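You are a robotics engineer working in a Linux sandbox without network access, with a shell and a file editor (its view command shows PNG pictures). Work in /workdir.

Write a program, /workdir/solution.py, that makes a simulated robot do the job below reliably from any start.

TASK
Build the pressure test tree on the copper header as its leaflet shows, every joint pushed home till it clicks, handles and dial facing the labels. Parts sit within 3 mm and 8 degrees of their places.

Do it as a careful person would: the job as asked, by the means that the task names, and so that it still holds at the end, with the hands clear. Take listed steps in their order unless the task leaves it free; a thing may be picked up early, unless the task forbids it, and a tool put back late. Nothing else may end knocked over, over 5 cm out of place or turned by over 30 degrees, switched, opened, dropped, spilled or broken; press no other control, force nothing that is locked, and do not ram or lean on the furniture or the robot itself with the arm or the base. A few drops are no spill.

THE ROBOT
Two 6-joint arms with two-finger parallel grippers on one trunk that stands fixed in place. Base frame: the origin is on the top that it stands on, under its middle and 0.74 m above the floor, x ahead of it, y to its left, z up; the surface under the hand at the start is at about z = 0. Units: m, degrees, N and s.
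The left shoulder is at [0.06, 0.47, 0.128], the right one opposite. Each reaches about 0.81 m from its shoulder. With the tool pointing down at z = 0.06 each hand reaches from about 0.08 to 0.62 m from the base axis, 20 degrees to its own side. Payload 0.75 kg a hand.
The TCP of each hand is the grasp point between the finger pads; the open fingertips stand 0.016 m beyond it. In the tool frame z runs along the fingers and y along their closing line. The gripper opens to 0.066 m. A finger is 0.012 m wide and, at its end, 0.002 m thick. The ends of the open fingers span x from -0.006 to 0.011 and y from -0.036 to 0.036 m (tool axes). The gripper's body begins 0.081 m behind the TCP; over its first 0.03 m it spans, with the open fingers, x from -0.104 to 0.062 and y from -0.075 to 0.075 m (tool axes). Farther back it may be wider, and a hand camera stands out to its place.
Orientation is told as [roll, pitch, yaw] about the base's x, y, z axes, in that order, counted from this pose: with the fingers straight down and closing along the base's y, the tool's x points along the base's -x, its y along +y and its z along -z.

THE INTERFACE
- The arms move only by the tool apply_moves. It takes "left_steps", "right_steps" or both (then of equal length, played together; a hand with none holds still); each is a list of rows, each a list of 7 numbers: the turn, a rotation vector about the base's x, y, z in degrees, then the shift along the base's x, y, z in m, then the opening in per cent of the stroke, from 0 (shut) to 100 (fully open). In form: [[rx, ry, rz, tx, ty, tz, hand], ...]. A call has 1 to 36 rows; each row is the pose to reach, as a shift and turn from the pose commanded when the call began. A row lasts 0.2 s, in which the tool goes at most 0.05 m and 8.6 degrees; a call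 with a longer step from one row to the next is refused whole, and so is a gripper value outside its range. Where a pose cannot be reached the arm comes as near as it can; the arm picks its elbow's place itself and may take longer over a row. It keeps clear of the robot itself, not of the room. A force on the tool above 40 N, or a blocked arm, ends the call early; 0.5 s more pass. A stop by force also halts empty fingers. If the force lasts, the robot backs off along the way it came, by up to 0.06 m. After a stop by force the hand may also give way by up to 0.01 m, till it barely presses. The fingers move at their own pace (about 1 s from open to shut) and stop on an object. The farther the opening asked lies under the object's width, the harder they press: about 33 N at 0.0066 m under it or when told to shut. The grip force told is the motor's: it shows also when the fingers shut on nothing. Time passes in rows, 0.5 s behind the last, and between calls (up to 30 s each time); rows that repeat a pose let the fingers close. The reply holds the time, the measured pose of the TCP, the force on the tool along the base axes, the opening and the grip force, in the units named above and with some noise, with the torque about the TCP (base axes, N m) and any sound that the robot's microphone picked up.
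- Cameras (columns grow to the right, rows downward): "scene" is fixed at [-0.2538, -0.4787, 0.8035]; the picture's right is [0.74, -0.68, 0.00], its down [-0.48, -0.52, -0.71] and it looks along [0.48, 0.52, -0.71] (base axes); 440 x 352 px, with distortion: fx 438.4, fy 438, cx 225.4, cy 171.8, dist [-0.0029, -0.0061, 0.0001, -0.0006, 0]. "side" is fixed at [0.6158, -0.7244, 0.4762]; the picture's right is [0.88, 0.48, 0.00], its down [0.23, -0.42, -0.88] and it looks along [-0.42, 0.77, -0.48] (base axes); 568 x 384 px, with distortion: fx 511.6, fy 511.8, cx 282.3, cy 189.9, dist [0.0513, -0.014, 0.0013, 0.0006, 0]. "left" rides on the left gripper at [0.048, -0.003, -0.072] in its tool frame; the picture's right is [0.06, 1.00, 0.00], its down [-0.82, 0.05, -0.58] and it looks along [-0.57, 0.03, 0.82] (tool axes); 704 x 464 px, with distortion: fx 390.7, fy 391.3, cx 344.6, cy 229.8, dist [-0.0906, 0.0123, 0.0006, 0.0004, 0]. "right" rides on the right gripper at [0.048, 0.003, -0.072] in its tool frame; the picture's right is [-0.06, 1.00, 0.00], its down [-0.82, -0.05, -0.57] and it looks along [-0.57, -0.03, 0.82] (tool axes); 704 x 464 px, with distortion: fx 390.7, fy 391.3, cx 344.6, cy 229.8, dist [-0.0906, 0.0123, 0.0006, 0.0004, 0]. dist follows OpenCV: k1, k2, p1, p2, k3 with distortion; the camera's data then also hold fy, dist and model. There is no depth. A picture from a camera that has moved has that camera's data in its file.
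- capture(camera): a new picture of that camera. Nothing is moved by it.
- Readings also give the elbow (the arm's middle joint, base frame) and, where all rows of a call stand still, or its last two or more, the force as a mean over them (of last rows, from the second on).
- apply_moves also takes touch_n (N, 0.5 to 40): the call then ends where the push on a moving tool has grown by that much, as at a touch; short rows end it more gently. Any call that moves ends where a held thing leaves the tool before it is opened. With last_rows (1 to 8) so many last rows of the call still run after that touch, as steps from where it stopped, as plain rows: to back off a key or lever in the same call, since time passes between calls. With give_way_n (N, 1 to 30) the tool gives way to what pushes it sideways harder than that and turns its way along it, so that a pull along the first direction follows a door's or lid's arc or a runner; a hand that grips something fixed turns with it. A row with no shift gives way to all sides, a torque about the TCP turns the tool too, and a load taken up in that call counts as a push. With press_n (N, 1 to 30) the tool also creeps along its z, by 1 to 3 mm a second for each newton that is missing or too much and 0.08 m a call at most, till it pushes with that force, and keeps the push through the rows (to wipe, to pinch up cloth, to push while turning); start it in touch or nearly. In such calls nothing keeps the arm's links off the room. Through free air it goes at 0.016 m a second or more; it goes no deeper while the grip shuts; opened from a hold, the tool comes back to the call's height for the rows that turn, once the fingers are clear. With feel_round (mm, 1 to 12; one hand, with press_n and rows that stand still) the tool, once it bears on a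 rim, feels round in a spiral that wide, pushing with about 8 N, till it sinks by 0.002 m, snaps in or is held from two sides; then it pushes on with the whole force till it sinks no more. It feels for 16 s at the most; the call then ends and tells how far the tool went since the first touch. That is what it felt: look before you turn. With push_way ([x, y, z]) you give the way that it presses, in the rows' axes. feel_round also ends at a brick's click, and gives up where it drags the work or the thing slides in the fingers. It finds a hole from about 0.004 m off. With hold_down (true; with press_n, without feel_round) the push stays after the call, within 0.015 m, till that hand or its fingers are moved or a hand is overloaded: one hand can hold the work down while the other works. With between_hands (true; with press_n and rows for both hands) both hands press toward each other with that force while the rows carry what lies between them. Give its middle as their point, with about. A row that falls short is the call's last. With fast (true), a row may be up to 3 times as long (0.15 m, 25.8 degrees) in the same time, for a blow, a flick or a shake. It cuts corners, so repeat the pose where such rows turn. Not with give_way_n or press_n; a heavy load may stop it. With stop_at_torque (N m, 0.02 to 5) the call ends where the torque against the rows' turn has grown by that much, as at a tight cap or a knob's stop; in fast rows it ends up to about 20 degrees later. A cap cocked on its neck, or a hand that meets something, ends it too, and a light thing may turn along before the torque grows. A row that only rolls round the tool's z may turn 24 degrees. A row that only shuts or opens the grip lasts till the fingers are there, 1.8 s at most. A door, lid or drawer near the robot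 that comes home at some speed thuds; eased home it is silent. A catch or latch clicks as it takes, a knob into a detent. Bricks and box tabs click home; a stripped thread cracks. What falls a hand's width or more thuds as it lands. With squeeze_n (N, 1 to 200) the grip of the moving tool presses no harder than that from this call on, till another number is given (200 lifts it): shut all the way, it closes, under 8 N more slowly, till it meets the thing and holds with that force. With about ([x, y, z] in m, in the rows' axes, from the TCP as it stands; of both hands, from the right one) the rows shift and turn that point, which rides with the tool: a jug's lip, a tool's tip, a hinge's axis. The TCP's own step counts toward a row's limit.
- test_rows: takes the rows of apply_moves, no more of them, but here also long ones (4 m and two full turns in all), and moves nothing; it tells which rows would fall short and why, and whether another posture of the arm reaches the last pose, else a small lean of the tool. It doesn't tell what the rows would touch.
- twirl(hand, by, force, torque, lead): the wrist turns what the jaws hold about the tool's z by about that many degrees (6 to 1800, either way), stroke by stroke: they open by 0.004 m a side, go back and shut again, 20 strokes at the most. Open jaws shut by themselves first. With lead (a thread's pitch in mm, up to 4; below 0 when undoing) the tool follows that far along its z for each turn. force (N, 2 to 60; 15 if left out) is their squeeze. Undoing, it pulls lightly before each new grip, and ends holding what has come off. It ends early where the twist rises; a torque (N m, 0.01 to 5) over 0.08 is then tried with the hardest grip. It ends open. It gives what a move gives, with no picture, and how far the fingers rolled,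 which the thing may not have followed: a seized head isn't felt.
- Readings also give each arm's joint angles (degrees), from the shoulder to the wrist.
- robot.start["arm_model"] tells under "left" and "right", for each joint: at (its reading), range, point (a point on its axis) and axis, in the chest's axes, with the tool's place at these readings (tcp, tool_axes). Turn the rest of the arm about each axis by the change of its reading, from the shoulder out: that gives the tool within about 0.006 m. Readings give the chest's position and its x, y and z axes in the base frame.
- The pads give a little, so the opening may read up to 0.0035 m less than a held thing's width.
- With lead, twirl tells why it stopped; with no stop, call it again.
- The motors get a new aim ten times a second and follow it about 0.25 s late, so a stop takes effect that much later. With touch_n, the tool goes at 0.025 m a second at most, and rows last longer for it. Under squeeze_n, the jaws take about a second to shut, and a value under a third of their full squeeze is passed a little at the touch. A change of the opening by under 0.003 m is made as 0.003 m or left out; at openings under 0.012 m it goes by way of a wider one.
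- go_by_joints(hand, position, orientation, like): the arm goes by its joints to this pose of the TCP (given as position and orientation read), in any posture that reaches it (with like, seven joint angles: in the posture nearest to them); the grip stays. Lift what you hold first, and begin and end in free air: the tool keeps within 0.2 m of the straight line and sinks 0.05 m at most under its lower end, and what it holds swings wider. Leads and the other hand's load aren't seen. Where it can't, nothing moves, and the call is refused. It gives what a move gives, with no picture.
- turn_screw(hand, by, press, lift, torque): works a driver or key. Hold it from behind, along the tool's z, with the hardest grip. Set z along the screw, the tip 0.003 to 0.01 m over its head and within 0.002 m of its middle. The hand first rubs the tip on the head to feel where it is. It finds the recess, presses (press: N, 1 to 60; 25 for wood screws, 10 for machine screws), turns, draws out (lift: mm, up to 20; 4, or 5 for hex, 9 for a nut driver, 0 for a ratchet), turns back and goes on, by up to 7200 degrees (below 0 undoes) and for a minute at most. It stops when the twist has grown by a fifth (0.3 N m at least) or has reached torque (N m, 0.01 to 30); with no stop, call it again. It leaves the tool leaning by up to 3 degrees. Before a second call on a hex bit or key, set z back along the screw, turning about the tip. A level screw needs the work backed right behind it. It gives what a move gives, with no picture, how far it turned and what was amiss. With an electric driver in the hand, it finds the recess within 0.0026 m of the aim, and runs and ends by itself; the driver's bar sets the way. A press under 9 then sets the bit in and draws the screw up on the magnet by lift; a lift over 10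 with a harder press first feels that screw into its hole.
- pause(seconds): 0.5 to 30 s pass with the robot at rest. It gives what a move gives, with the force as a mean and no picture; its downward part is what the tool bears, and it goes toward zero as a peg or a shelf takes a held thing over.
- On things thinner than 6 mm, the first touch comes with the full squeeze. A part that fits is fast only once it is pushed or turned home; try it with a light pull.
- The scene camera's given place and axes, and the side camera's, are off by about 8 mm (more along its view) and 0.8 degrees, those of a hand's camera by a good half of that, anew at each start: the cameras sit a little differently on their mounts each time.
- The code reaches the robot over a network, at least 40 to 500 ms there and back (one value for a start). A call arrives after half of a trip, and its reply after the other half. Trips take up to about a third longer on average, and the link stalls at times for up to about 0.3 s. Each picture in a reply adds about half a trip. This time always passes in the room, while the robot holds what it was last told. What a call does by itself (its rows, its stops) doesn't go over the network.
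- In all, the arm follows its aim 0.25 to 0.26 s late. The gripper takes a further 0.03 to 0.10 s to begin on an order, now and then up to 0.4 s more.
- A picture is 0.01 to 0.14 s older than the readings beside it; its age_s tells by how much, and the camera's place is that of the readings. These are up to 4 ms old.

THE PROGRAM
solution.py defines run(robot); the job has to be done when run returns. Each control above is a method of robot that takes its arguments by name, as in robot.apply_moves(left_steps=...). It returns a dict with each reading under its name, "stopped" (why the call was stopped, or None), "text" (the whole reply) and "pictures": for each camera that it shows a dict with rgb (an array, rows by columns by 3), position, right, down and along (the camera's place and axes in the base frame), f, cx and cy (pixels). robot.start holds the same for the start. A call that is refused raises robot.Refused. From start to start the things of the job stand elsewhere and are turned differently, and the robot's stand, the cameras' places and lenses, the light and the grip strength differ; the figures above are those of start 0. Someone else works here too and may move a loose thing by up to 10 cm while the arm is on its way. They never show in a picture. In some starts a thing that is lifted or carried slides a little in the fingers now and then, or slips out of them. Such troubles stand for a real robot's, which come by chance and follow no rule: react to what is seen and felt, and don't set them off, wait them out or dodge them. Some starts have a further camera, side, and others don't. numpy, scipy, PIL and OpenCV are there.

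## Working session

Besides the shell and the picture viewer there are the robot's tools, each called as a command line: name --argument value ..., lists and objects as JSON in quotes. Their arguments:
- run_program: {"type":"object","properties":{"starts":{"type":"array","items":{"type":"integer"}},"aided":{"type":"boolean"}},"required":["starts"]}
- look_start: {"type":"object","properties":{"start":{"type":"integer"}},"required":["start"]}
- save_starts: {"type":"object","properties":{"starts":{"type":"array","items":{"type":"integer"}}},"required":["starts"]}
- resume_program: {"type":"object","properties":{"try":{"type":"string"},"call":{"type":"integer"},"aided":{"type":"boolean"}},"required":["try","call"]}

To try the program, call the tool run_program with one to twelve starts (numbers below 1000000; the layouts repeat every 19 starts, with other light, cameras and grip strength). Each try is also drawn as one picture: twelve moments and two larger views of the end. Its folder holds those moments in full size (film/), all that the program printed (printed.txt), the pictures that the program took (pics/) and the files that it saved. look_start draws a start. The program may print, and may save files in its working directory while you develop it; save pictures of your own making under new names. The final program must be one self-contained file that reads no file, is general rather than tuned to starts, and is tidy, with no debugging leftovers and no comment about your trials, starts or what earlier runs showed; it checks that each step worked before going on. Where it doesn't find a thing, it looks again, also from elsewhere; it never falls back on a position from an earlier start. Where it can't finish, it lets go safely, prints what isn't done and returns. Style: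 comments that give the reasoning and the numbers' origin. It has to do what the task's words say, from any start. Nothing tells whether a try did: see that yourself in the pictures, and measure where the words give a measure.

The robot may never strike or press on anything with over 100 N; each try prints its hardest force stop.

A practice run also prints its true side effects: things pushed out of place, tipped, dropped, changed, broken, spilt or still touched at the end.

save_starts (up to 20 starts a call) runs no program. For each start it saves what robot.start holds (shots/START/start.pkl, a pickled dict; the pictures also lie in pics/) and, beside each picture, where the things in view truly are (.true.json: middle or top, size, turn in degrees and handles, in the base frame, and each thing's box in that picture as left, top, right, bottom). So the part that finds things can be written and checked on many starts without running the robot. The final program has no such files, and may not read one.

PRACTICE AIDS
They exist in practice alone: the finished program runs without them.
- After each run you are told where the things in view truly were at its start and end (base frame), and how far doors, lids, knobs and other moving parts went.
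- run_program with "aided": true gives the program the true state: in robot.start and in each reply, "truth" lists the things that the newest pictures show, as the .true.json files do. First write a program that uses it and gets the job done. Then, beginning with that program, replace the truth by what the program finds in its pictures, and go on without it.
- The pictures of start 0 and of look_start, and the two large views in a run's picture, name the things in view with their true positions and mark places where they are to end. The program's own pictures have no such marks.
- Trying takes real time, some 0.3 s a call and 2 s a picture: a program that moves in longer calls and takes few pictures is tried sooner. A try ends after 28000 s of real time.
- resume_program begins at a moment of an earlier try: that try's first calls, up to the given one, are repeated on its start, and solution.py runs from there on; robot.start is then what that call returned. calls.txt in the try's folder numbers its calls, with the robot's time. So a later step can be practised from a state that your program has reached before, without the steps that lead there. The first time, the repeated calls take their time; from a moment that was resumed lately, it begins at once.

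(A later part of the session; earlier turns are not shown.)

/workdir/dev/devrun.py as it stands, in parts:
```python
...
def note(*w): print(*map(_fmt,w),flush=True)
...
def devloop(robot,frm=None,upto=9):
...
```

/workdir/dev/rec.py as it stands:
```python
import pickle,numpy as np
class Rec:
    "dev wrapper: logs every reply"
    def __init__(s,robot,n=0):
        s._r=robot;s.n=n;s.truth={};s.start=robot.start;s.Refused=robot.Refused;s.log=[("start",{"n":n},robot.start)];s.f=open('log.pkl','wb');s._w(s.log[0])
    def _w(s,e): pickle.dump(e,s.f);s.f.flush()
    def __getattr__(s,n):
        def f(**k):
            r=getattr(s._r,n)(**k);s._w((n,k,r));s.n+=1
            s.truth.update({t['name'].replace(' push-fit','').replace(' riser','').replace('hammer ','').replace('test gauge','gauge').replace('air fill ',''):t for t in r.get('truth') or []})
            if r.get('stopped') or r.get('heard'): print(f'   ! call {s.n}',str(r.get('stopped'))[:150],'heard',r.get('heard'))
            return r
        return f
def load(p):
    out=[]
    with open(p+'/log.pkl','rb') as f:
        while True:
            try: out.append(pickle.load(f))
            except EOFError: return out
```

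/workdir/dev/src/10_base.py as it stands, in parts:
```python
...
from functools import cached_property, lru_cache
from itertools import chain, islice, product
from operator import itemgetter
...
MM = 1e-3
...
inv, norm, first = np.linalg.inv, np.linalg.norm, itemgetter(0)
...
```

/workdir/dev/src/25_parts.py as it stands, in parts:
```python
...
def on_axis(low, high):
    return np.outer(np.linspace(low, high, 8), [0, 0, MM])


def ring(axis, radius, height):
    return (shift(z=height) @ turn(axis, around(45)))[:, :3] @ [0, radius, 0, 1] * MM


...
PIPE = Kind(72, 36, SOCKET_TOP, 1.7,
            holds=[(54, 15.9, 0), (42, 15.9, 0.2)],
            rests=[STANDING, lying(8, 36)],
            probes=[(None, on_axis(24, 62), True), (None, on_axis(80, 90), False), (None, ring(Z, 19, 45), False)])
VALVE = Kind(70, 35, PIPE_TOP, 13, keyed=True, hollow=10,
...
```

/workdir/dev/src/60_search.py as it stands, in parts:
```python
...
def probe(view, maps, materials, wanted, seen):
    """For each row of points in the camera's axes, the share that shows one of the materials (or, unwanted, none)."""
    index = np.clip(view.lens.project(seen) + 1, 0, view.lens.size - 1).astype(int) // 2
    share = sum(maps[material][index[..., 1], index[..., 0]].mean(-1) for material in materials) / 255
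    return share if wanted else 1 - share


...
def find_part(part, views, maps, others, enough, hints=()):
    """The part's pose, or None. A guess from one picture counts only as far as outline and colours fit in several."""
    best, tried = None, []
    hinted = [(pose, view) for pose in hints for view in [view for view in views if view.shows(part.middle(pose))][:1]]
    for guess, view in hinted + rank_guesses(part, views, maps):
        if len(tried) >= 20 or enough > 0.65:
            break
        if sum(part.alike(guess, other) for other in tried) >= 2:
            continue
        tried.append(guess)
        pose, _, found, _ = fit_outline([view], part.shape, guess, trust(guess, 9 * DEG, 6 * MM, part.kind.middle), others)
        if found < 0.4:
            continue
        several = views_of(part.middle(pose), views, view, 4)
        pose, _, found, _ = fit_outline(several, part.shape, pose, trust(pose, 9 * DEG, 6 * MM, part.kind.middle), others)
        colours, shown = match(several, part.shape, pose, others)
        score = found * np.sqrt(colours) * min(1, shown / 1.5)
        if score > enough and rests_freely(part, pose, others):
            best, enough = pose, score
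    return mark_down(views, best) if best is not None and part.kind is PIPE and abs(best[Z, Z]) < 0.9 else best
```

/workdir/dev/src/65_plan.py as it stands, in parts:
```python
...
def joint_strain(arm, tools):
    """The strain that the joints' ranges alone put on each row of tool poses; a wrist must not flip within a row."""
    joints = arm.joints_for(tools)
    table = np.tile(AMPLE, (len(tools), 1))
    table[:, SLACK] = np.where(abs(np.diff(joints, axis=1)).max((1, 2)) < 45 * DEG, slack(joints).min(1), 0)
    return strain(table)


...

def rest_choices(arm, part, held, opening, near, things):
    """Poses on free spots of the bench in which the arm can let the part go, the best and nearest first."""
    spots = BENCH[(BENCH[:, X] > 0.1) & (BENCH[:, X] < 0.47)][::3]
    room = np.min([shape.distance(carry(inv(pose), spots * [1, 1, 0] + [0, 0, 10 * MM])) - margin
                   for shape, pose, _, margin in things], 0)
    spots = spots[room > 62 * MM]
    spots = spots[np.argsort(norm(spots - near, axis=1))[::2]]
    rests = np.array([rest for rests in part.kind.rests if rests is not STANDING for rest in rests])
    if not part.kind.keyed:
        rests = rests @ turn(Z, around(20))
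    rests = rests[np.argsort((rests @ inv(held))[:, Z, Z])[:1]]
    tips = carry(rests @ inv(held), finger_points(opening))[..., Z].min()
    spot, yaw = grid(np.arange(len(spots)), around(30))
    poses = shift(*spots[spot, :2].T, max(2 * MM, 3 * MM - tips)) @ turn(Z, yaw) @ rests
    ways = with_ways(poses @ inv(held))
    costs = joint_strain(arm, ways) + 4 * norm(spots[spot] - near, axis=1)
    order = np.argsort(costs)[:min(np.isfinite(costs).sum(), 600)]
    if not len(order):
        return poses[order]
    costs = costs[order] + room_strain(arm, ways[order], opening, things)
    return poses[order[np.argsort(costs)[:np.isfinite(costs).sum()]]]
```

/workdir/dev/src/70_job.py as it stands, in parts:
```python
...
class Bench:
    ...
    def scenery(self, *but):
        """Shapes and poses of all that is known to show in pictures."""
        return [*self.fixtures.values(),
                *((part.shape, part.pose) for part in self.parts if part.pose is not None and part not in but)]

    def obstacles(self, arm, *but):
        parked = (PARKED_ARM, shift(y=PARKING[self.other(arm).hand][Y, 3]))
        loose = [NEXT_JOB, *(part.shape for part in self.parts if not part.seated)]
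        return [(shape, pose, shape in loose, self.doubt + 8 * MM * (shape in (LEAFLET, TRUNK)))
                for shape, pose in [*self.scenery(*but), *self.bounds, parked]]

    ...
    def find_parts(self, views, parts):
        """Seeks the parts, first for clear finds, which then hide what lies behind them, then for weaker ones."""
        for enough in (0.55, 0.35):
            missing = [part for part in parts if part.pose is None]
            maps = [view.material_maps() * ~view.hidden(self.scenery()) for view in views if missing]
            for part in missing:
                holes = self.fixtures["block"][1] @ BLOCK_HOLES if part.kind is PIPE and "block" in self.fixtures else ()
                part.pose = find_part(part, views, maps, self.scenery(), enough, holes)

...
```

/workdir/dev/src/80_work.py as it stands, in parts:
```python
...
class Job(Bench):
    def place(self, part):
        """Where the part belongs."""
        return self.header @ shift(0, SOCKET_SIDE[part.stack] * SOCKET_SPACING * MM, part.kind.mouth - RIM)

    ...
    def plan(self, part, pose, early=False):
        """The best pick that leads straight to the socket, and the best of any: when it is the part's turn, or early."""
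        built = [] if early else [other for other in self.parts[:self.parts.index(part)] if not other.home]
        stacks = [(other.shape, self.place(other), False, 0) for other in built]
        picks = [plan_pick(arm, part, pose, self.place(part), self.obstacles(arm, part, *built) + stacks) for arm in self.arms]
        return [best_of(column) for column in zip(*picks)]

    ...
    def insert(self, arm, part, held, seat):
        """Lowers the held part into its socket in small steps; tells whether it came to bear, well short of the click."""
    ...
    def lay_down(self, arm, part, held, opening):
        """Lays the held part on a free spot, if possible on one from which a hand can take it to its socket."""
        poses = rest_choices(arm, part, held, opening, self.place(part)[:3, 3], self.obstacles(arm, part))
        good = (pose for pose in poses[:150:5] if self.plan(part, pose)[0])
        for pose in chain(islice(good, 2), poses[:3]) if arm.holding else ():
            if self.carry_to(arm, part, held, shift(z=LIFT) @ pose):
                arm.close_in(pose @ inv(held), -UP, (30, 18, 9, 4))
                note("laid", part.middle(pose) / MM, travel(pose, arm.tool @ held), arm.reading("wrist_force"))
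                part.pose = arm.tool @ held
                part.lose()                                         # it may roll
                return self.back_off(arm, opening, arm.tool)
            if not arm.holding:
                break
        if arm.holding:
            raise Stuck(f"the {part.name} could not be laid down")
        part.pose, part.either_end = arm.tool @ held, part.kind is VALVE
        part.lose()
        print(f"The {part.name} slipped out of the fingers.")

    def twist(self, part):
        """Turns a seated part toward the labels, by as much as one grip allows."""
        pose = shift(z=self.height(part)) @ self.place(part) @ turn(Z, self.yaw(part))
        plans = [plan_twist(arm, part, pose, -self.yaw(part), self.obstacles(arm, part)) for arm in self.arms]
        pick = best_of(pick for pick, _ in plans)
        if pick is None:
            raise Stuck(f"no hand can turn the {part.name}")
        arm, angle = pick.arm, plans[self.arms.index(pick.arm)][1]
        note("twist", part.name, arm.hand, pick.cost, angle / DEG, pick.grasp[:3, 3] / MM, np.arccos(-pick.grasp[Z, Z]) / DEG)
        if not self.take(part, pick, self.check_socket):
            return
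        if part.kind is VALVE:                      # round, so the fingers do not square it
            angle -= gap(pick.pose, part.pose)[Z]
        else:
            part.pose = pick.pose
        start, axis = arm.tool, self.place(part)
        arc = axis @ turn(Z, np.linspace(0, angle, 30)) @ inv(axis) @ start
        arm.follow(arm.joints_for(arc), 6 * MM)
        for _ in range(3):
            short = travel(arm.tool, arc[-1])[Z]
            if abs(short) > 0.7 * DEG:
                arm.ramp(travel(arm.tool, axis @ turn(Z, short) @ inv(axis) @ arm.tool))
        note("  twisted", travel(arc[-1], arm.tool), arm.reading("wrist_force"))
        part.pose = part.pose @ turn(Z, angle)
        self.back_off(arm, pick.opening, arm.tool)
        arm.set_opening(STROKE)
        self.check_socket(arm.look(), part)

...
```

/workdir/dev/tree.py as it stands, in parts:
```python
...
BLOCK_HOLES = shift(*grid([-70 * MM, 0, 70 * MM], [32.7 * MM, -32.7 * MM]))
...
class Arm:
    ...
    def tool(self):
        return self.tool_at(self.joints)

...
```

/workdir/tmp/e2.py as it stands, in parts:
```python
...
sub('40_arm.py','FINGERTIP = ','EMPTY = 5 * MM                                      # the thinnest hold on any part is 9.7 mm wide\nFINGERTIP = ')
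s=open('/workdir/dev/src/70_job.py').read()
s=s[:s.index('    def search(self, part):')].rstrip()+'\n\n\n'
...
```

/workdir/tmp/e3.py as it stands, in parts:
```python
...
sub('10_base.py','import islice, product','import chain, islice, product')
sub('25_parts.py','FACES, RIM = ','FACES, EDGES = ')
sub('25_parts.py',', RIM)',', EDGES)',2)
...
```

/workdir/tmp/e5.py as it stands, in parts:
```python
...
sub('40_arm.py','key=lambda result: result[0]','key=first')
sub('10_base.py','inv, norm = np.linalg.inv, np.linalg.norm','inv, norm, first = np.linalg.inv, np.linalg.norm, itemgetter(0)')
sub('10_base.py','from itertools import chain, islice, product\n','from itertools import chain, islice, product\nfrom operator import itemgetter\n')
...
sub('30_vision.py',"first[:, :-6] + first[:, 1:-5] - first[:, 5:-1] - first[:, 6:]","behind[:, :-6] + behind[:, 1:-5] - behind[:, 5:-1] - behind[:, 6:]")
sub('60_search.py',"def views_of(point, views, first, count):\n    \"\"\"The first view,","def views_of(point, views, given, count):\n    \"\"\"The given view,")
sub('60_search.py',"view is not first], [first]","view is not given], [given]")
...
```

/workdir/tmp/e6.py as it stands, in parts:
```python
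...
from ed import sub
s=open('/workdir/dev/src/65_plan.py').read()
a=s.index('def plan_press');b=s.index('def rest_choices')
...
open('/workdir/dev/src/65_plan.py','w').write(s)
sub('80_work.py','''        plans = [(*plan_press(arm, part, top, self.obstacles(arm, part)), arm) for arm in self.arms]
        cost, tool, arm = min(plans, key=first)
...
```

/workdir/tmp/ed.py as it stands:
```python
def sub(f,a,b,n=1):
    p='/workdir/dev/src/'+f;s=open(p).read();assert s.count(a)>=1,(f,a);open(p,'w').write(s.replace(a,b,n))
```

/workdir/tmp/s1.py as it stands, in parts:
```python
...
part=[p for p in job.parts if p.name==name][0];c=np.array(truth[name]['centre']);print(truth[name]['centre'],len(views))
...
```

View /workdir/tmp/m.png

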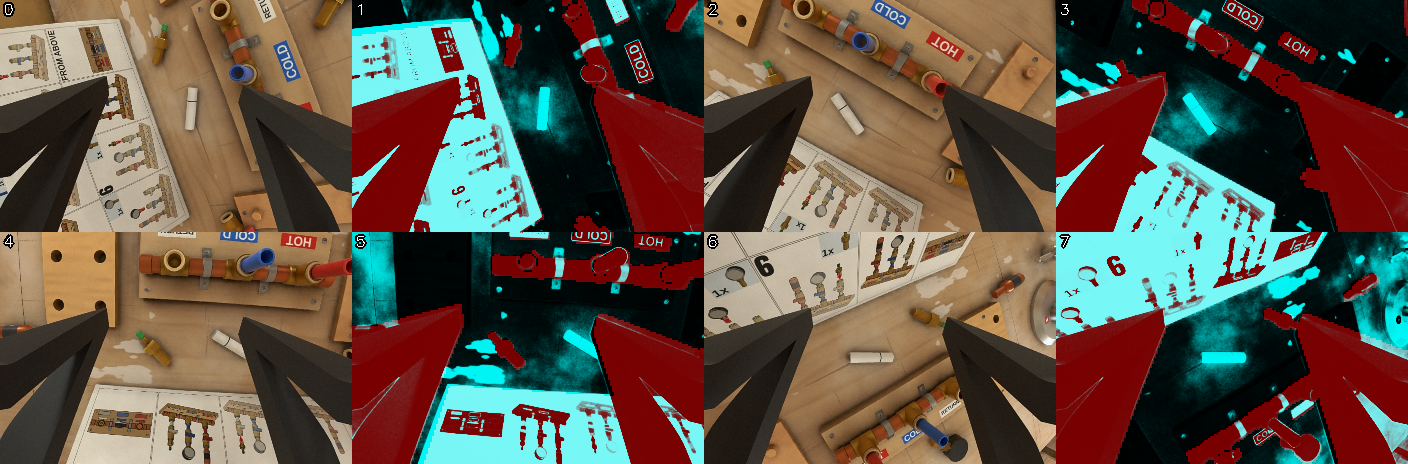

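```bash
cd /workdir; export OMP_NUM_THREADS=1 OPENBLAS_NUM_THREADS=1; cat > tmp/e7.py <<'E'
import sys;sys.path.insert(0,'/workdir/tmp')
from ed import sub
sub('25_parts.py','''probes=[(None, on_axis(24, 62), True), (None, on_axis(80, 90), False), (None, ring(Z, 19, 45), False)])''',
'''probes=[(None, on_axis(26, 68), True), (None, ring(Z, 5, 32), True), (None, ring(Z, 5, 62), True),
                    (None, on_axis(80, 90), False), (None, on_axis(-16, -8), False), (None, ring(Z, 17, 32), False),
                    (None, ring(Z, 17, 62), False)])''')
sub('60_search.py','''    """For each row of points in the camera's axes, the share that shows one of the materials (or, unwanted, none)."""''',
'''    """For each row of points in the camera's axes, the share that shows one of the materials (or, unwanted, none).

    A third of the unwanted points may show it, as those that lie before or behind the part do.
    """''')
sub('60_search.py','return share if wanted else 1 - share','return share if wanted else np.minimum(1.5 * (1 - share), 1)')
sub('60_search.py','''        for _ in range(3):
            if found''','''        for _ in range(5):
            if found''')
sub('60_search.py','[:150]]','[:300]]')
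sub('60_search.py','len(tried) >= 20','len(tried) >= 40')
sub('70_job.py','''                holes = self.fixtures["block"][1] @ BLOCK_HOLES if part.kind is PIPE and "block" in self.fixtures else ()
                part.pose = find_part(part, views, maps, self.scenery(), enough, holes)''','''                hints = [] if part.last_pose is None else [part.last_pose]
                if part.kind is PIPE and "block" in self.fixtures:
                    hints.extend(self.fixtures["block"][1] @ BLOCK_HOLES)
                part.pose = find_part(part, views, maps, self.scenery(), enough, hints)''')
# lay-down spots
s=open('/workdir/dev/src/65_plan.py').read()
s=s.replace('def rest_choices(arm, part, held, opening, near, things):\n    """Poses on free spots of the bench in which the arm can let the part go, the best and nearest first."""',
 'def rest_choices(arm, part, held, opening, things, random):\n    """Poses on free spots of the bench in which the arm can let the part go: a mixed lot, the easier ones first."""')
s=s.replace('''    spots = spots[room > 62 * MM]
    spots = spots[np.argsort(norm(spots - near, axis=1))[::2]]
''','''    spots = spots[room > 62 * MM]
''')
s=s.replace('''    costs = joint_strain(arm, ways) + 4 * norm(spots[spot] - near, axis=1)''','''    costs = joint_strain(arm, ways) + 3 * norm(spots[spot] - arm.tool[:3, 3], axis=1) + random.random(len(ways))''')
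open('/workdir/dev/src/65_plan.py','w').write(s)
sub('80_work.py','''        poses = rest_choices(arm, part, held, opening, self.place(part)[:3, 3], self.obstacles(arm, part))
        good = (pose for pose in poses[:150:5] if self.plan(part, pose)[0])
        for pose in chain(islice(good, 2), poses[:3]) if arm.holding else ():
''','''        choices = []
        for pose in rest_choices(arm, part, held, opening, self.obstacles(arm, part), self.random)[:40] if arm.holding else ():
            direct, any_pick = self.plan(part, pose)
            choices.append((direct.cost if direct else 10 + (any_pick.cost if any_pick else 10), pose))
            if len(choices) >= 4 and min(choices, key=first)[0] < 0.2 * len(choices):      # ever less choosy
                break
        note("  spots", *(cost for cost, _ in choices))
        for _, pose in sorted(choices, key=first)[:5]:
''')
sub('10_base.py','import chain, islice, product','import product')
E
python tmp/e7.py; sh dev/build.sh; python tmp/s1.py 024_start21 351 366 "white pipe" | head -8; cat > solution.py <<'E'
import sys; sys.path.insert(0,'/workdir/dev')
from devrun import *
def run(robot): devloop(robot,('024_start21',324))
E
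(sed -i '/^    for p in job.parts:$/,$d' tmp/t5.py; sh tmp/all1.sh tmp/t5.py > tmp/o5.txt 2>&1 &)
```

```text
[0.409, 0.213, 0.008] 6
356 [  56.26 -188.87    0.  ] [  61.85 -193.54   -6.06] 0.59 0.32 [0.89 3.68] False
354 [  55.62 -193.63    0.  ] [  62.51 -197.57   -6.92] 0.6 0.37 [0.9 3.9] False
358 [  14.38 -167.87    0.  ] [  11.86 -169.77   -5.39] 0.28 0.24 [0.54 2.72] False
360 [-3.77 -1.85  0.  ] [ 0.88  5.22 -1.67] 0.8 0.76 [0.93 3.89] True
358 [  56.33 -189.66    0.  ] [  62.03 -187.77   -8.33] 0.41 0.39 [0.91 4.  ] False
363 [  71.65 -156.06    0.  ] [  71.98 -156.     -8.77] 0.13 0.19 [0.9  3.99] False
363 [  60.65 -175.11    0.  ] [  63.64 -178.5    -4.23] 0.12 0.16 [0.81 4.  ] False
```

resume_program --try "024_start21" --call 324 --aided true

```text
start 21: the program ran to its end; ended at 1987 s after 821 calls; force stops 0; side effects: none; picture: runs/025_start21/film.png
truly, at the start (base frame, m): red riser pipe middle [0.29, 0.008, 0.036], turned -90.0 degrees; red push-fit valve middle [0.399, 0.439, 0.02], turned -164.0 degrees; hammer arrestor middle [0.408, -0.128, 0.013], turned -176.0 degrees; blue riser pipe middle [0.22, 0.008, 0.036], turned -90.0 degrees; blue push-fit valve middle [0.078, 0.21, 0.02], turned 138.0 degrees; test gauge middle [0.168, 0.143, 0.011], turned -49.0 degrees; white riser pipe middle [0.36, 0.008, 0.036], turned -90.0 degrees; white push-fit valve middle [0.106, 0.277, 0.02], turned -169.0 degrees; air fill nipple middle [0.421, 0.088, 0.011], turned -44.0 degrees; pressure test tree leaflet middle [0.589, 0.2, 0.133], turned -90.0 degrees; shower trim plate middle [0.285, -0.28, 0.017], turned -90.0 degrees; shower lever middle [0.43, -0.288, 0.018], turned 180.0 degrees
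truly, at the end (base frame, m): red riser pipe middle [0.3, 0.285, 0.083], turned -28.0 degrees; red push-fit valve middle [0.293, 0.285, 0.132], turned -90.0 degrees; hammer arrestor middle [0.299, 0.285, 0.195], turned -113.0 degrees; blue riser pipe middle [0.3, 0.2, 0.083], turned -60.0 degrees; blue push-fit valve middle [0.294, 0.2, 0.132], turned -90.0 degrees; test gauge middle [0.3, 0.199, 0.192], turned -90.0 degrees; white riser pipe middle [0.3, 0.115, 0.083], turned -153.0 degrees; white push-fit valve middle [0.293, 0.115, 0.132], turned -91.0 degrees; air fill nipple middle [0.3, 0.115, 0.18], turned -152.0 degrees; shower trim plate middle [0.285, -0.28, 0.017], turned -90.0 degrees; chrome sleeve middle [0.368, -0.7, 0.025], turned -90.0 degrees; shower lever middle [0.43, -0.288, 0.018], turned 180.0 degrees; shower valve leaflet middle [0.589, -0.52, 0.133], turned -90.0 degrees; pressure test tree leaflet middle [0.591, 0.199, 0.133], turned -91.0 degrees
ht gauge [1.7 1.4 12.4 -1.6 0.7 1.2] 0.51 534 0.35
  sight gauge [-0.3 -1.7 0.8 2.5 -2.1 0.7] 0.31 597 0.18
  sight gauge [-0.1 -0.7 2.1 0.0 -0.7 1.0] 0.22 640 0.12
   truth ([0.3, 0.198, 0.193], -166.0, 1) seated True home False
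== twist gauge: call 1030 t=1821 cpu=79
twist gauge left 0.62 71.95 [0.0 2.4 71.5] 10.00
  sight gauge [-0.2 -0.1 -3.0 0.3 -1.4 -0.1] 0.59 103 0.53
  socket [-0.3 -1.0 1.5] -74.93 2.71
  sight gauge [-0.4 -0.1 0.2 0.1 -0.8 0.1] 0.57 103 0.50
  socket [-0.1 -1.7 1.6] -74.68 2.32
  at grasp [-0.3 0.2 -0.1 0.3 0.5 0.1] [0.1 -0.9 0.5]
  grip 21.40 22.00
  twisted [0.4 -0.1 0.5 -0.7 -0.6 -0.5] [-3.6 2.2 3.9]
  sight gauge [-0.0 1.5 1.9 1.2 -0.5 0.1] 0.69 93 0.63
  socket [1.2 -0.5 1.6] 1.85 1.46
   truth ([0.302, 0.199, 0.193], -90.0, 1) seated True home False
== press gauge: call 1049 t=1847 cpu=80
press left 0.02 0.00
  sight gauge [0.0 -0.4 -1.5 0.4 0.1 0.1] 0.84 143 0.78
  socket [1.7 -0.4 1.7] 0.31 1.05
  over top [-0.1 -0.1 0.0 -0.6 0.3 3.2] [1.2 -1.3 0.4]
   ! call 1066 None heard snap
pushed True (3 -2 1|2.0 0.5 1.3) (1 -1 7|2.0 0.3 -0.5) (-0 1 11|0.9 -0.1 -0.7) (0 -1 21|-0.1 0.3 -0.9) (-1 2 24|-0.9 -0.2 -1.9)
   truth ([0.3, 0.199, 0.192], -90.0, 0) seated True home True
== bring nipple: call 1071 t=1878 cpu=80
pick nipple right 2.05 [-8.0 -0.1 46.1] 60.00 [59.0 56.3 42.6 -8.2 59.8 -166.9]
  sight nipple [0.0 -0.1 0.1 0.2 1.5 0.6] 0.78 110 0.73
  sight nipple [-0.2 0.1 0.0 -0.4 -1.3 -0.1] 0.76 141 0.71
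  at grasp [-0.4 0.0 0.1 -1.2 -0.7 -0.6] [-3.1 -4.6 0.5]
  grip 23.60 24.00
  in hand [-0.6 1.0 -0.3 -0.5 -0.6 -0.2] 0.80
  in hand [-1.2 1.0 -0.5 1.5 0.2 -2.0] 0.76
  in hand [-1.0 0.2 -0.4 0.1 0.0 -0.1] 0.69
  insert [-1.3 0.2 28.9] -1.40 28.3/0 25.1/1 21.5/1 16.2/-0 13.1/-0 6.4/1 5.3/0 4.9/1 3.9/0 2.1/1 1.0/1 1.0/3 0.8/6 [0.3 0.3 -0.4 0.4 0.3 0.8] [1.7 -0.2 6.3]
  sight nipple [0.3 -0.1 1.3 0.4 -0.4 -0.1] 0.64 114 0.60
  socket [0.4 -0.4 1.1] 121.34 0.29
   truth ([0.301, 0.114, 0.182], -153.0, 1) seated True home False
== press nipple: call 1120 t=1948 cpu=82
press left 0.01 0.00
  sight nipple [-0.2 0.2 3.0 1.0 0.1 0.0] 0.67 89 0.56
  socket [1.4 -0.4 1.1] 124.39 0.16
  over top [-0.0 -0.2 0.0 -0.2 1.2 2.1] [2.3 -3.4 2.0]
   ! call 1139 None heard snap
pushed True (1 0 -1|1.2 0.6 1.4) (0 -0 3|1.2 1.0 0.7) (1 -1 13|1.2 1.6 0.3) (-0 0 18|0.9 1.4 0.0) (-0 1 24|0.3 1.7 -0.9)
   truth ([0.3, 0.115, 0.18], -152.0, 0) seated True home True
== end: call 1145 t=1987 cpu=82
home [True, True, True, True, True, True, True, True, True]
```

```bash
cd /workdir; cat tmp/o5.txt; cat > tmp/lf.py <<'E'
import sys; sys.path.insert(0,'/workdir/dev')
from rec import load
for run in sys.argv[1:]:
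    L=load('/workdir/runs/'+run);n0=L[0][1].get('n',0);last={}
    for i,(n,k,r) in enumerate(L):
        for t in r.get('truth') or []:
            if 'leaflet' in t['name'] or 'shower' in t['name']:
                v=(t['centre'],t.get('yaw'))
                if t['name'] in last and last[t['name']][0]!=v: print(run,t['name'],'moved between',last[t['name']][1],i+n0,last[t['name']][0],v)
                last[t['name']]=(v,i+n0)
E
python tmp/lf.py 025_start21; grep -v "^  sight\|^  at grasp\|^  grip\|^  over top" runs/025_start21/printed.txt | cut -c1-220 | head -150
```

```text
016_start0 cpu 28 [ -11. -225.] []
016_start8 cpu 35 [ -10. -225.] []
017_start20 cpu 28 [ -11. -225.] []
017_start21 cpu 27 [  -8. -224.] []
017_start22 cpu 31 [  -8. -225.] []
017_start23 cpu 20 [  -7. -225.] []
017_start24 cpu 25 [ -11. -225.] []
017_start25 cpu 37 [  -8. -224.] []
017_start26 cpu 37 [ -10. -225.] []
017_start28 cpu 32 [  -9. -225.] []
017_start29 cpu 21 [ -11. -226.] []
017_start30 cpu 24 [  -9. -225.] []
017_start31 cpu 24 [ -10. -224.] []
017_start33 cpu 22 [ -10. -225.] []
025_start21 pressure test tree leaflet moved between 397 398 ([0.589, 0.2, 0.133], -90.0) ([0.591, 0.199, 0.133], -91.0)
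== bring white pipe: call 324 t=636 cpu=0
pick white pipe left 4.24 [-11.0 0.3 57.0] 90.00 [65.7 15.3 112.0 1.1 53.1 -28.0]
  in hand [0.0 0.0 0.3 -1.3 -0.3 -0.8] 0.89
  in hand [-0.0 -1.1 0.1 -0.3 0.1 1.5] 0.55
   ! call 351 stopped in row 3 (left hand): it sank and bears again, or is held from two sides; the commanded pose is now the measured one heard None
  insert [-0.8 -1.1 22.9] 1.10 22.3/6 felt 4.4/2 4.2/3 4.2/5 4.2/7 [-0.4 -0.3 -0.3 -0.4 -1.4 4.2] [-1.4 0.0 7.4]
  socket [0.5 -0.5 1.5] -0.01 0.43
   truth ([0.3, 0.115, 0.085], -153.0, 0) seated True home False
== press white pipe: call 359 t=691 cpu=2
press left 0.01 0.00
  socket [0.2 0.1 1.4] -0.05 0.21
   ! call 374 None heard snap
pushed True (0 -1 5|-0.4 1.0 0.6) (0 0 17|0.2 1.3 0.4) (-1 3 20|1.2 2.1 0.1) (-1 0 27|-1.0 1.3 -0.7)
   truth ([0.3, 0.115, 0.083], -153.0, 0) seated True home True
== bring red valve: call 379 t=721 cpu=2
pick red valve left 0.39 [-4.2 -4.2 58.7] 75.00 [-9.1 8.3 124.4 24.3 46.5 82.8]
  in hand [-3.0 -0.7 -0.5 -1.4 -0.2 0.5] 0.81
   ! call 398 stopped in row 5 (left hand): the held thing left the tool; the commanded pose is now the measured one heard None
  spots
The red valve slipped out of the fingers.
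   truth ([0.478, 0.372, 0.017], 2.0, 90) seated False home False
== search red valve: call 398 t=750 cpu=4
   truth ([0.478, 0.372, 0.017], 2.0, 90) seated False home False
== bring red valve: call 407 t=767 cpu=5
== drag red valve: call 407 t=767 cpu=6
drag left 4.33 [-20.0 -0.0 0.0] 8.00
  on top [0.2 0.5 0.1 -0.8 0.4 1.6] [-2.2 0.0 0.2]
  dragged [0.1 0.4 0.5 -19.5 2.9 2.2] [3.6 -0.6 4.0]
   truth ([0.457, 0.375, 0.017], 2.0, 90) seated False home False
   truth ([0.457, 0.375, 0.017], 2.0, 90) seated False home False
== search red valve: call 422 t=798 cpu=13
   truth ([0.457, 0.375, 0.017], 2.0, 90) seated False home False
== bring red valve: call 432 t=819 cpu=14
pick red valve left 1.75 [-5.6 9.5 57.0] 90.00 [18.0 14.2 114.1 -6.5 37.1 -62.4]
  in hand [2.1 -0.7 0.3 -1.5 -0.2 0.6] 0.80
  in hand [0.2 -0.2 0.2 -0.2 -0.0 0.5] 0.73
  in hand [-0.1 0.0 -0.0 0.0 0.0 -0.1] 0.72
  insert [-0.1 -0.3 24.1] 1.50 21.3/1 19.0/1 14.3/2 10.8/1 6.8/-1 3.2/2 [0.1 0.1 -0.1 -0.8 -0.6 3.2] [-0.9 -2.7 1.5]
reversed
  in hand [1.4 -3.5 -0.6 0.2 0.2 -0.9] 0.71
  spots 0.28 0.68 0.31 0.31
laid [410.0 280.0 17.0] [0.4 0.4 -0.0 -2.1 0.3 -1.4] [-1.0 0.3 -0.5]
   truth ([0.396, 0.277, 0.017], 0.0, 90) seated False home False
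== search red valve: call 480 t=896 cpu=21
   truth ([0.396, 0.277, 0.017], 0.0, 90) seated False home False
== bring red valve: call 491 t=913 cpu=23
pick red valve left 1.46 [-1.2 -4.4 60.1] 60.00 [10.5 14.7 120.0 43.9 46.5 72.0]
  in hand [-1.4 0.3 0.0 -1.0 0.2 -0.7] 0.77
  in hand [0.2 -0.4 0.4 -0.2 0.1 0.3] 0.70
  insert [-0.8 0.7 22.6] -0.50 20.0/0 16.6/1 15.0/4 11.7/5 [0.3 0.4 -0.2 0.8 0.2 11.7] [-2.3 2.1 4.8]
  socket [0.6 -0.6 10.8] 0.46 0.92
   truth ([0.293, 0.284, 0.143], -90.0, 2) seated True home False
== press red valve: call 524 t=959 cpu=25
press left 0.01 0.00
  socket [0.4 -0.1 10.7] -0.16 1.60
   ! call 544 None heard snap
pushed True (-1 -0 -0|-1.3 -1.5 -0.5) (-1 -0 1|-2.7 0.0 -4.0) (-0 0 3|-2.4 0.1 -8.0) (0 -0 7|-2.4 -0.2 -9.0) (0 -1 14|-2.0 -0.0 -11.0) (1 -2 14|-1.2 0.8 -16.6)
   truth ([0.294, 0.285, 0.133], -90.0, 1) seated True home True
== bring blue valve: call 551 t=997 cpu=25
pick blue valve left 0.34 [-5.0 -3.3 58.7] 75.00 [70.7 -9.1 146.1 23.7 36.7 103.0]
  in hand [-0.7 -0.3 1.7 -0.9 1.0 -0.0] 0.75
  in hand [3.5 -0.4 -0.9 1.0 -1.6 -0.3] 0.76
  insert [0.4 0.1 24.0] -0.10 19.8/-0 16.5/-1 11.9/0 8.4/-0 4.8/0 2.8/-1 [0.1 0.1 -0.2 0.1 -0.6 2.8] [0.7 -0.2 -0.6]
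reversed
  in hand [-1.8 -1.4 -2.2 0.8 0.6 -1.1] 0.74
  spots 0.49 0.80 1.65 0.35
laid [130.0 40.0 19.5] [0.1 -0.0 -0.3 -0.6 -0.5 0.4] [0.0 -1.0 -0.7]
   truth ([0.146, 0.048, 0.017], 24.0, 90) seated False home False
== search blue valve: call 597 t=1070 cpu=35
   truth ([0.146, 0.048, 0.017], 24.0, 90) seated False home False
== bring blue valve: call 606 t=1089 cpu=36
pick blue valve left 1.90 [-1.6 5.8 58.7] 75.00 [81.9 13.1 116.9 -5.8 34.6 -156.6]
  in hand [-0.4 -0.4 0.7 -2.2 0.1 -0.9] 0.75
  in hand [0.2 -0.7 -1.5 1.6 -1.4 0.9] 0.68
  in hand [-0.2 0.1 -0.1 0.1 0.0 -0.1] 0.66
  insert [0.7 0.1 24.4] -0.30 22.8/1 18.5/2 16.8/3 16.0/6 [-0.2 -0.6 -0.0 -0.5 -1.2 16.0] [-0.7 0.1 6.0]
  socket [0.2 -1.7 15.6] 59.28 0.83
   truth ([0.294, 0.194, 0.146], -31.0, 4) seated True home False
== twist blue valve: call 644 t=1152 cpu=39
twist blue valve left 0.28 -59.28 [-1.1 0.3 58.1] 60.00
  socket [-0.6 -0.3 14.5] 59.73 3.85
  socket [1.4 0.5 14.2] 59.07 3.96
  twisted [-0.5 1.3 -0.3 -0.2 0.1 1.3] [1.6 -4.4 0.0]
  socket [1.4 -0.3 14.6] 0.85 3.77
   truth ([0.291, 0.202, 0.147], -90.0, 5) seated True home False
== press blue valve: call 663 t=1178 cpu=42
press left 0.02 0.00
  socket [0.3 0.1 14.6] -0.31 4.23
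   ! call 683 None heard snap
pushed True (-2 1 0|-3.6 2.7 0.4) (-1 0 2|-3.2 2.3 -4.7) (-0 1 4|-2.4 1.8 -10.8) (-0 0 12|-2.0 1.4 -13.0) (-0 -2 15|-1.7 1.2 -13.5) (2 -1 15|-1.2 0.6 -19.9)
   truth ([0.293, 0.2, 0.132], -90.0, 1) seated True home True
== bring white valve: call 690 t=1215 cpu=42
pick white valve left 0.67 [-5.0 3.3 58.7] 75.00 [76.1 0.2 135.2 1.3 58.5 -1.2]
  in hand [-0.1 -0.3 -1.9 -1.2 -1.9 -0.0] 0.73
  in hand [1.8 -3.4 3.2 2.2 2.2 -2.0] 0.58
  insert [0.3 -0.3 24.0] 0.00 21.8/2 19.1/0 17.2/3 16.4/6 [-0.4 -0.6 -0.3 -0.8 -1.1 16.4] [-0.5 -0.7 5.6]
  socket [1.8 -1.7 14.8] -0.40 1.90
   truth ([0.293, 0.115, 0.146], -90.0, 1) seated True home False
== press white valve: call 724 t=1263 cpu=46
press left 0.01 0.00
  socket [0.2 -1.2 14.7] -1.11 1.63
   ! call 742 None heard snap
pushed True (1 -2 0|-0.3 0.2 0.1) (-1 1 0|-0.3 0.9 -1.6) (-1 2 4|-1.1 2.1 -6.1) (0 -0 6|-0.7 1.1 -12.2) (-2 2 14|-0.4 0.9 -13.8) (1 -2 13|-0.2 1.3 -19.1)
   truth ([0.294, 0.115, 0.133], -91.0, 1) seated True home True
== bring arrestor: call 749 t=1298 cpu=46
pick arrestor right 0.19 [-7.0 0.6 55.0] 90.00 [44.5 34.1 80.3 -2.1 67.6 127.2]
  in hand [0.0 -0.1 -0.4 0.1 -0.9 -0.6] 0.77
  spots 1.51 10.19 10.19 10.19 10.19 6.36 10.19 4.35
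laid [370.0 -140.0 15.2] [-0.4 0.5 -0.3 -1.1 -1.1 -1.2] [-2.1 -2.7 -0.8]
   truth ([0.354, -0.149, 0.013], -88.0, 91) seated False home False
== search arrestor: call 777 t=1348 cpu=49
   truth ([0.354, -0.149, 0.013], -88.0, 91) seated False home False
== bring arrestor: call 790 t=1379 cpu=50
pick arrestor right 0.64 [-11.0 -0.6 49.0] 90.00 [48.0 24.7 96.5 -3.0 60.2 -133.9]
   ! call 805 stopped in row 4 (right hand): the held thing left the tool; the commanded pose is now the measured one heard None
  spots
The arrestor slipped out of the fingers.
   truth ([0.351, -0.15, 0.013], -90.0, 90) seated False home False
== search arrestor: call 805 t=1398 cpu=50
   truth ([0.351, -0.157, 0.013], -90.0, 90) seated False home False
== bring arrestor: call 814 t=1416 cpu=51
pick arrestor right 0.59 [-6.9 -0.9 64.0] 90.00 [47.2 24.3 97.9 -5.5 57.1 -134.7]
  in hand [-0.0 0.6 0.1 -1.0 -0.5 -0.0] 0.80
  spots 3.49 5.73 3.68 10.19 4.96 3.50 1.08
laid [370.0 -140.0 16.7] [-0.5 0.5 -0.2 -2.4 -0.9 1.5] [-0.8 -0.7 0.2]
   truth ([0.359, -0.154, 0.013], 3.0, 91) seated False home False
== search arrestor: call 841 t=1468 cpu=54
   truth ([0.359, -0.154, 0.013], 3.0, 91) seated False home False
== bring arrestor: call 854 t=1497 cpu=56
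pick arrestor left 1.55 [-8.0 0.1 90.1] 60.00 [57.9 53.0 49.7 20.8 52.0 141.2]
  in hand [1.8 1.0 -0.4 -0.6 -1.9 -1.5] 0.69
  in hand [0.1 -2.2 -0.1 0.2 -0.4 3.7] 0.73
  in hand [-0.1 0.2 0.1 0.2 0.3 -0.1] 0.73
  insert [-0.3 -0.2 23.6] 0.70 20.7/0 18.5/3 13.8/2 11.2/1 6.5/0 3.0/1 1.1/1 0.2/6 [0.2 0.0 -0.2 0.5 -0.6 0.2] [0.4 0.0 5.9]
  socket [0.4 -1.1 1.0] 45.00 0.20
   truth ([0.299, 0.284, 0.196], -113.0, 1) seated True home False
== press arrestor: call 895 t=1556 cpu=57
press left 0.01 0.00
  socket [0.7 -1.6 0.9] 34.29 1.18
   ! call 910 None heard snap
pushed True (0 -0 1|-0.3 1.6 0.1) (0 0 10|0.5 1.6 -0.2) (0 0 16|-0.0 1.3 -0.4) (0 1 24|-0.8 1.7 -1.5)
   truth ([0.299, 0.285, 0.195], -113.0, 1) seated True home True
== bring gauge: call 915 t=1585 cpu=58
pick gauge left 2.90 [11.0 -0.0 69.0] 90.00 [75.9 9.6 119.9 -0.3 46.3 -60.3]
  in hand [3.8 0.9 0.8 -2.8 0.4 -0.6] 0.72
   ! call 933 stopped in row 8 (left hand): the held thing left the tool; the commanded pose is now the measured one heard thud
  in hand [-0.3 -19.3 2.1 -13.2 2.2 16.2] 0.02
  spots 2.37 2.37 2.37 2.38 2.38 2.35 2.38 2.37 2.38 2.38 2.37 2.37
laid [110.0 100.0 13.0] [0.1 0.1 0.1 -0.1 0.2 -0.7] [-0.3 0.0 2.0]
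   truth ([0.178, 0.105, 0.02], 121.0, 74) seated False home False
```

```bash
cd /workdir; ls; ls dev dev/src; wc -l dev/src/*.py dev/tree.py; cat dev/build.sh; cat solution.py; cat dev/devrun.py
```

```text
dev
pics
runs
shots
solution.py
start0
tmp
dev:
__pycache__
build.sh
cal.py
det.py
devrun.py
gfit.py
kfit.py
kin.py
models.py
mot.py
ortho.py
rec.py
sfm.py
src
tree.py
vis.py

dev/src:
10_base.py
20_shapes.py
25_parts.py
30_vision.py
40_arm.py
50_calibrate.py
60_search.py
65_plan.py
70_job.py
80_work.py
   125 dev/src/10_base.py
   228 dev/src/20_shapes.py
    99 dev/src/25_parts.py
   237 dev/src/30_vision.py
   273 dev/src/40_arm.py
    74 dev/src/50_calibrate.py
   188 dev/src/60_search.py
   190 dev/src/65_plan.py
   191 dev/src/70_job.py
   415 dev/src/80_work.py
  2020 dev/tree.py
  4040 total
#!/bin/sh
cd /workdir/dev && cat src/*.py > tree.py && python -m py_compile tree.py
import sys; sys.path.insert(0,'/workdir/dev')
from devrun import *
def run(robot): devloop(robot,('024_start21',324))
"dev helpers: logging wrapper and replay"
import sys,pickle,time,numpy as np
from rec import Rec,load
import tree
from tree import *
np.set_printoptions(precision=2,suppress=True,linewidth=170)
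def short(n): return n.replace(' push-fit','').replace(' riser','').replace('hammer ','').replace('test gauge','gauge').replace('air fill ','').replace('pressure test tree ','')
def dump(job,views,name='state.pkl'):
    pickle.dump(dict(arms=[(a.offsets,a.mount,a.seen_mount,a.told_mount) for a in job.arms],header=job.header,fixtures={k:v[1] for k,v in job.fixtures.items()},parts=[(p.pose,p.seated,p.home) for p in job.parts],n=len(views)),open(name,'wb'))
def _fmt(w):
    if isinstance(w,np.ndarray) and w.shape==(6,) and abs(w).max()<3.2: w=w/np.repeat([DEG,MM],3)
    if isinstance(w,np.ndarray): return '['+' '.join(f'{x:.1f}' for x in w.ravel())+']'
    return f'{w:.2f}' if isinstance(w,(float,np.floating)) else str(w)
def note(*w): print(*map(_fmt,w),flush=True)
tree.note=note
class Still:
    def __init__(s,start): s.start=start
def restore(job,run):
    st=pickle.load(open(f'/workdir/runs/{run}/state.pkl','rb'))
    for a,v in zip(job.arms,st['arms']): a.offsets,a.mount,a.seen_mount,a.told_mount=v
    job.header=st['header'];job.fixtures['header']=(HEADER,job.header);job.doubt=0
    return st
def offline(run,limit=None):
    L=load('/workdir/runs/'+run);job=Job(Still(L[0][2]));st=restore(job,run);views=[];last=L[0][2]
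    for n,k,r in L[1:]:
        if 'left_position' in r: last=r
        if n=='capture' and k['camera'] in HANDS and len(views)<(limit or st['n']+2):
            a=job.arms[HANDS.index(k['camera'])];p=r['pictures'][a.hand]
            views.append(View(a,p,backward(a.hand,camera_pose(p)@inv(a.told_mount)),last[a.hand+'_opening']));views[-1].rgb=p['rgb']
    for a,v in zip(job.arms,views[:2]): a.blind=cv2.dilate(v.hidden([]).astype('u1'),np.ones((15,15),'u1'))>0
    return job,views[2:],{short(t['name']):t for t in L[0][2].get('truth',[])}
def draw(view,things,ks=None,S=1,im=None):
    import cv2
    im=cv2.resize(view.rgb[:,:,::-1].copy(),None,fx=S,fy=S,interpolation=cv2.INTER_CUBIC) if im is None else im;S=S*view.rgb.shape[1]/view.lens.size[0]
    for k in range(len(things)) if ks is None else ks:
        P,uv,n,m=view.outline(view.staged([things[k]]+things[:k]+things[k+1:]))
        if not len(P): continue
        off,sc=view.edge_offsets(uv,n,m,3)
        for u,o,c in zip(uv,off,sc): cv2.circle(im,tuple(np.round(((u+.5)*S-.5)*16).astype(int)),12,(0,255,0) if c>0 and abs(o)<1.5 else (255,0,255),-1,cv2.LINE_AA,4)
    return im
# ---- checkpoints for resume_program
_G={id(v):k for k,v in vars(tree).items() if isinstance(v,(Shape,Kind))}
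class _P(pickle.Pickler):
    def persistent_id(s,o): return _G.get(id(o)) or ('robot' if isinstance(o,Rec) else None)
def checkpoint(job,tag):
    n=job.link.robot.n;_P(open(f'ck_{n}.pkl','wb')).dump(job);print(f'== {tag}: call {n} t={job.link.readings["time_s"]:.0f} cpu={time.process_time():.0f}',flush=True)
def fresh(job):
    for p,q in zip(job.parts,parts_in_order()):
        p.shape,p.probes=q.shape,q.probes
        for k,v in vars(q).items(): p.__dict__.setdefault(k,v)
def resume(robot,run,n):
    r=Rec(robot,n)
    class U(pickle.Unpickler):
        def persistent_load(s,k): return r if k=='robot' else getattr(tree,k)
    job=U(open(f'/workdir/runs/{run}/ck_{n}.pkl','rb')).load()
    if 'left_position' in robot.start: job.link.readings=robot.start
    fresh(job)
    return job
def true_now(job,name):
    t=job.link.robot.truth.get(name);return t and (t['centre'],t['yaw'],t['tilt'])
def devloop(robot,frm=None,upto=9):
    for m in ('bring','twist','press','search','drag'):
        def w(f,m=m):
            def g(s,part,*a):
                checkpoint(s,f'{m} {part.name}');f(s,part,*a);print('   truth',true_now(s,part.name),'seated',part.seated,'home',part.home)
            return g
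        setattr(Job,m,w(getattr(Job,m)))
    if frm: job=resume(robot,*frm)
    else: job=Job(Rec(robot))
    try:
        if not frm: job.prepare();checkpoint(job,'prepared');print('header',job.header[:2,3]/MM,'missing',[p.name for p in job.parts if p.pose is None])
        if not any(p.home for p in job.parts):
            for p in job.parts: job.set_aside(p)
        for p in job.parts[:upto]: job.fit(p)
    except Stuck as e: print('STUCK',e)
    for a in job.arms: job.let_go(a)
    checkpoint(job,'end');print('home',[p.home for p in job.parts])
# ---- offline work on a checkpoint and the pictures taken after it
def at(run,n,frm=None,to=10**6,close=False):
    class U(pickle.Unpickler):
        def persistent_load(s,k): return None if k=='robot' else getattr(tree,k)
    job=U(open(f'/workdir/runs/{run}/ck_{n}.pkl','rb')).load();views=[];last=None;truth={};fresh(job)
    L=load('/workdir/runs/'+run);n0=L[0][1].get('n',0)
    for i,(name,k,r) in enumerate(L):
        if i+n0>to: break
        if 'left_position' in r: last=r
        truth.update({short(t['name']):t for t in r.get('truth') or []})
        if name=='capture' and i+n0>(n if frm is None else frm) and k['camera'] in HANDS:
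            a=job.arms[HANDS.index(k['camera'])];p=r['pictures'][a.hand]
            views.append(View(a,p,backward(a.hand,camera_pose(p)@inv(a.told_mount)),last[a.hand+"_opening"],close));views[-1].rgb=p["rgb"];views[-1].call=i+n0
    return job,views,truth
```

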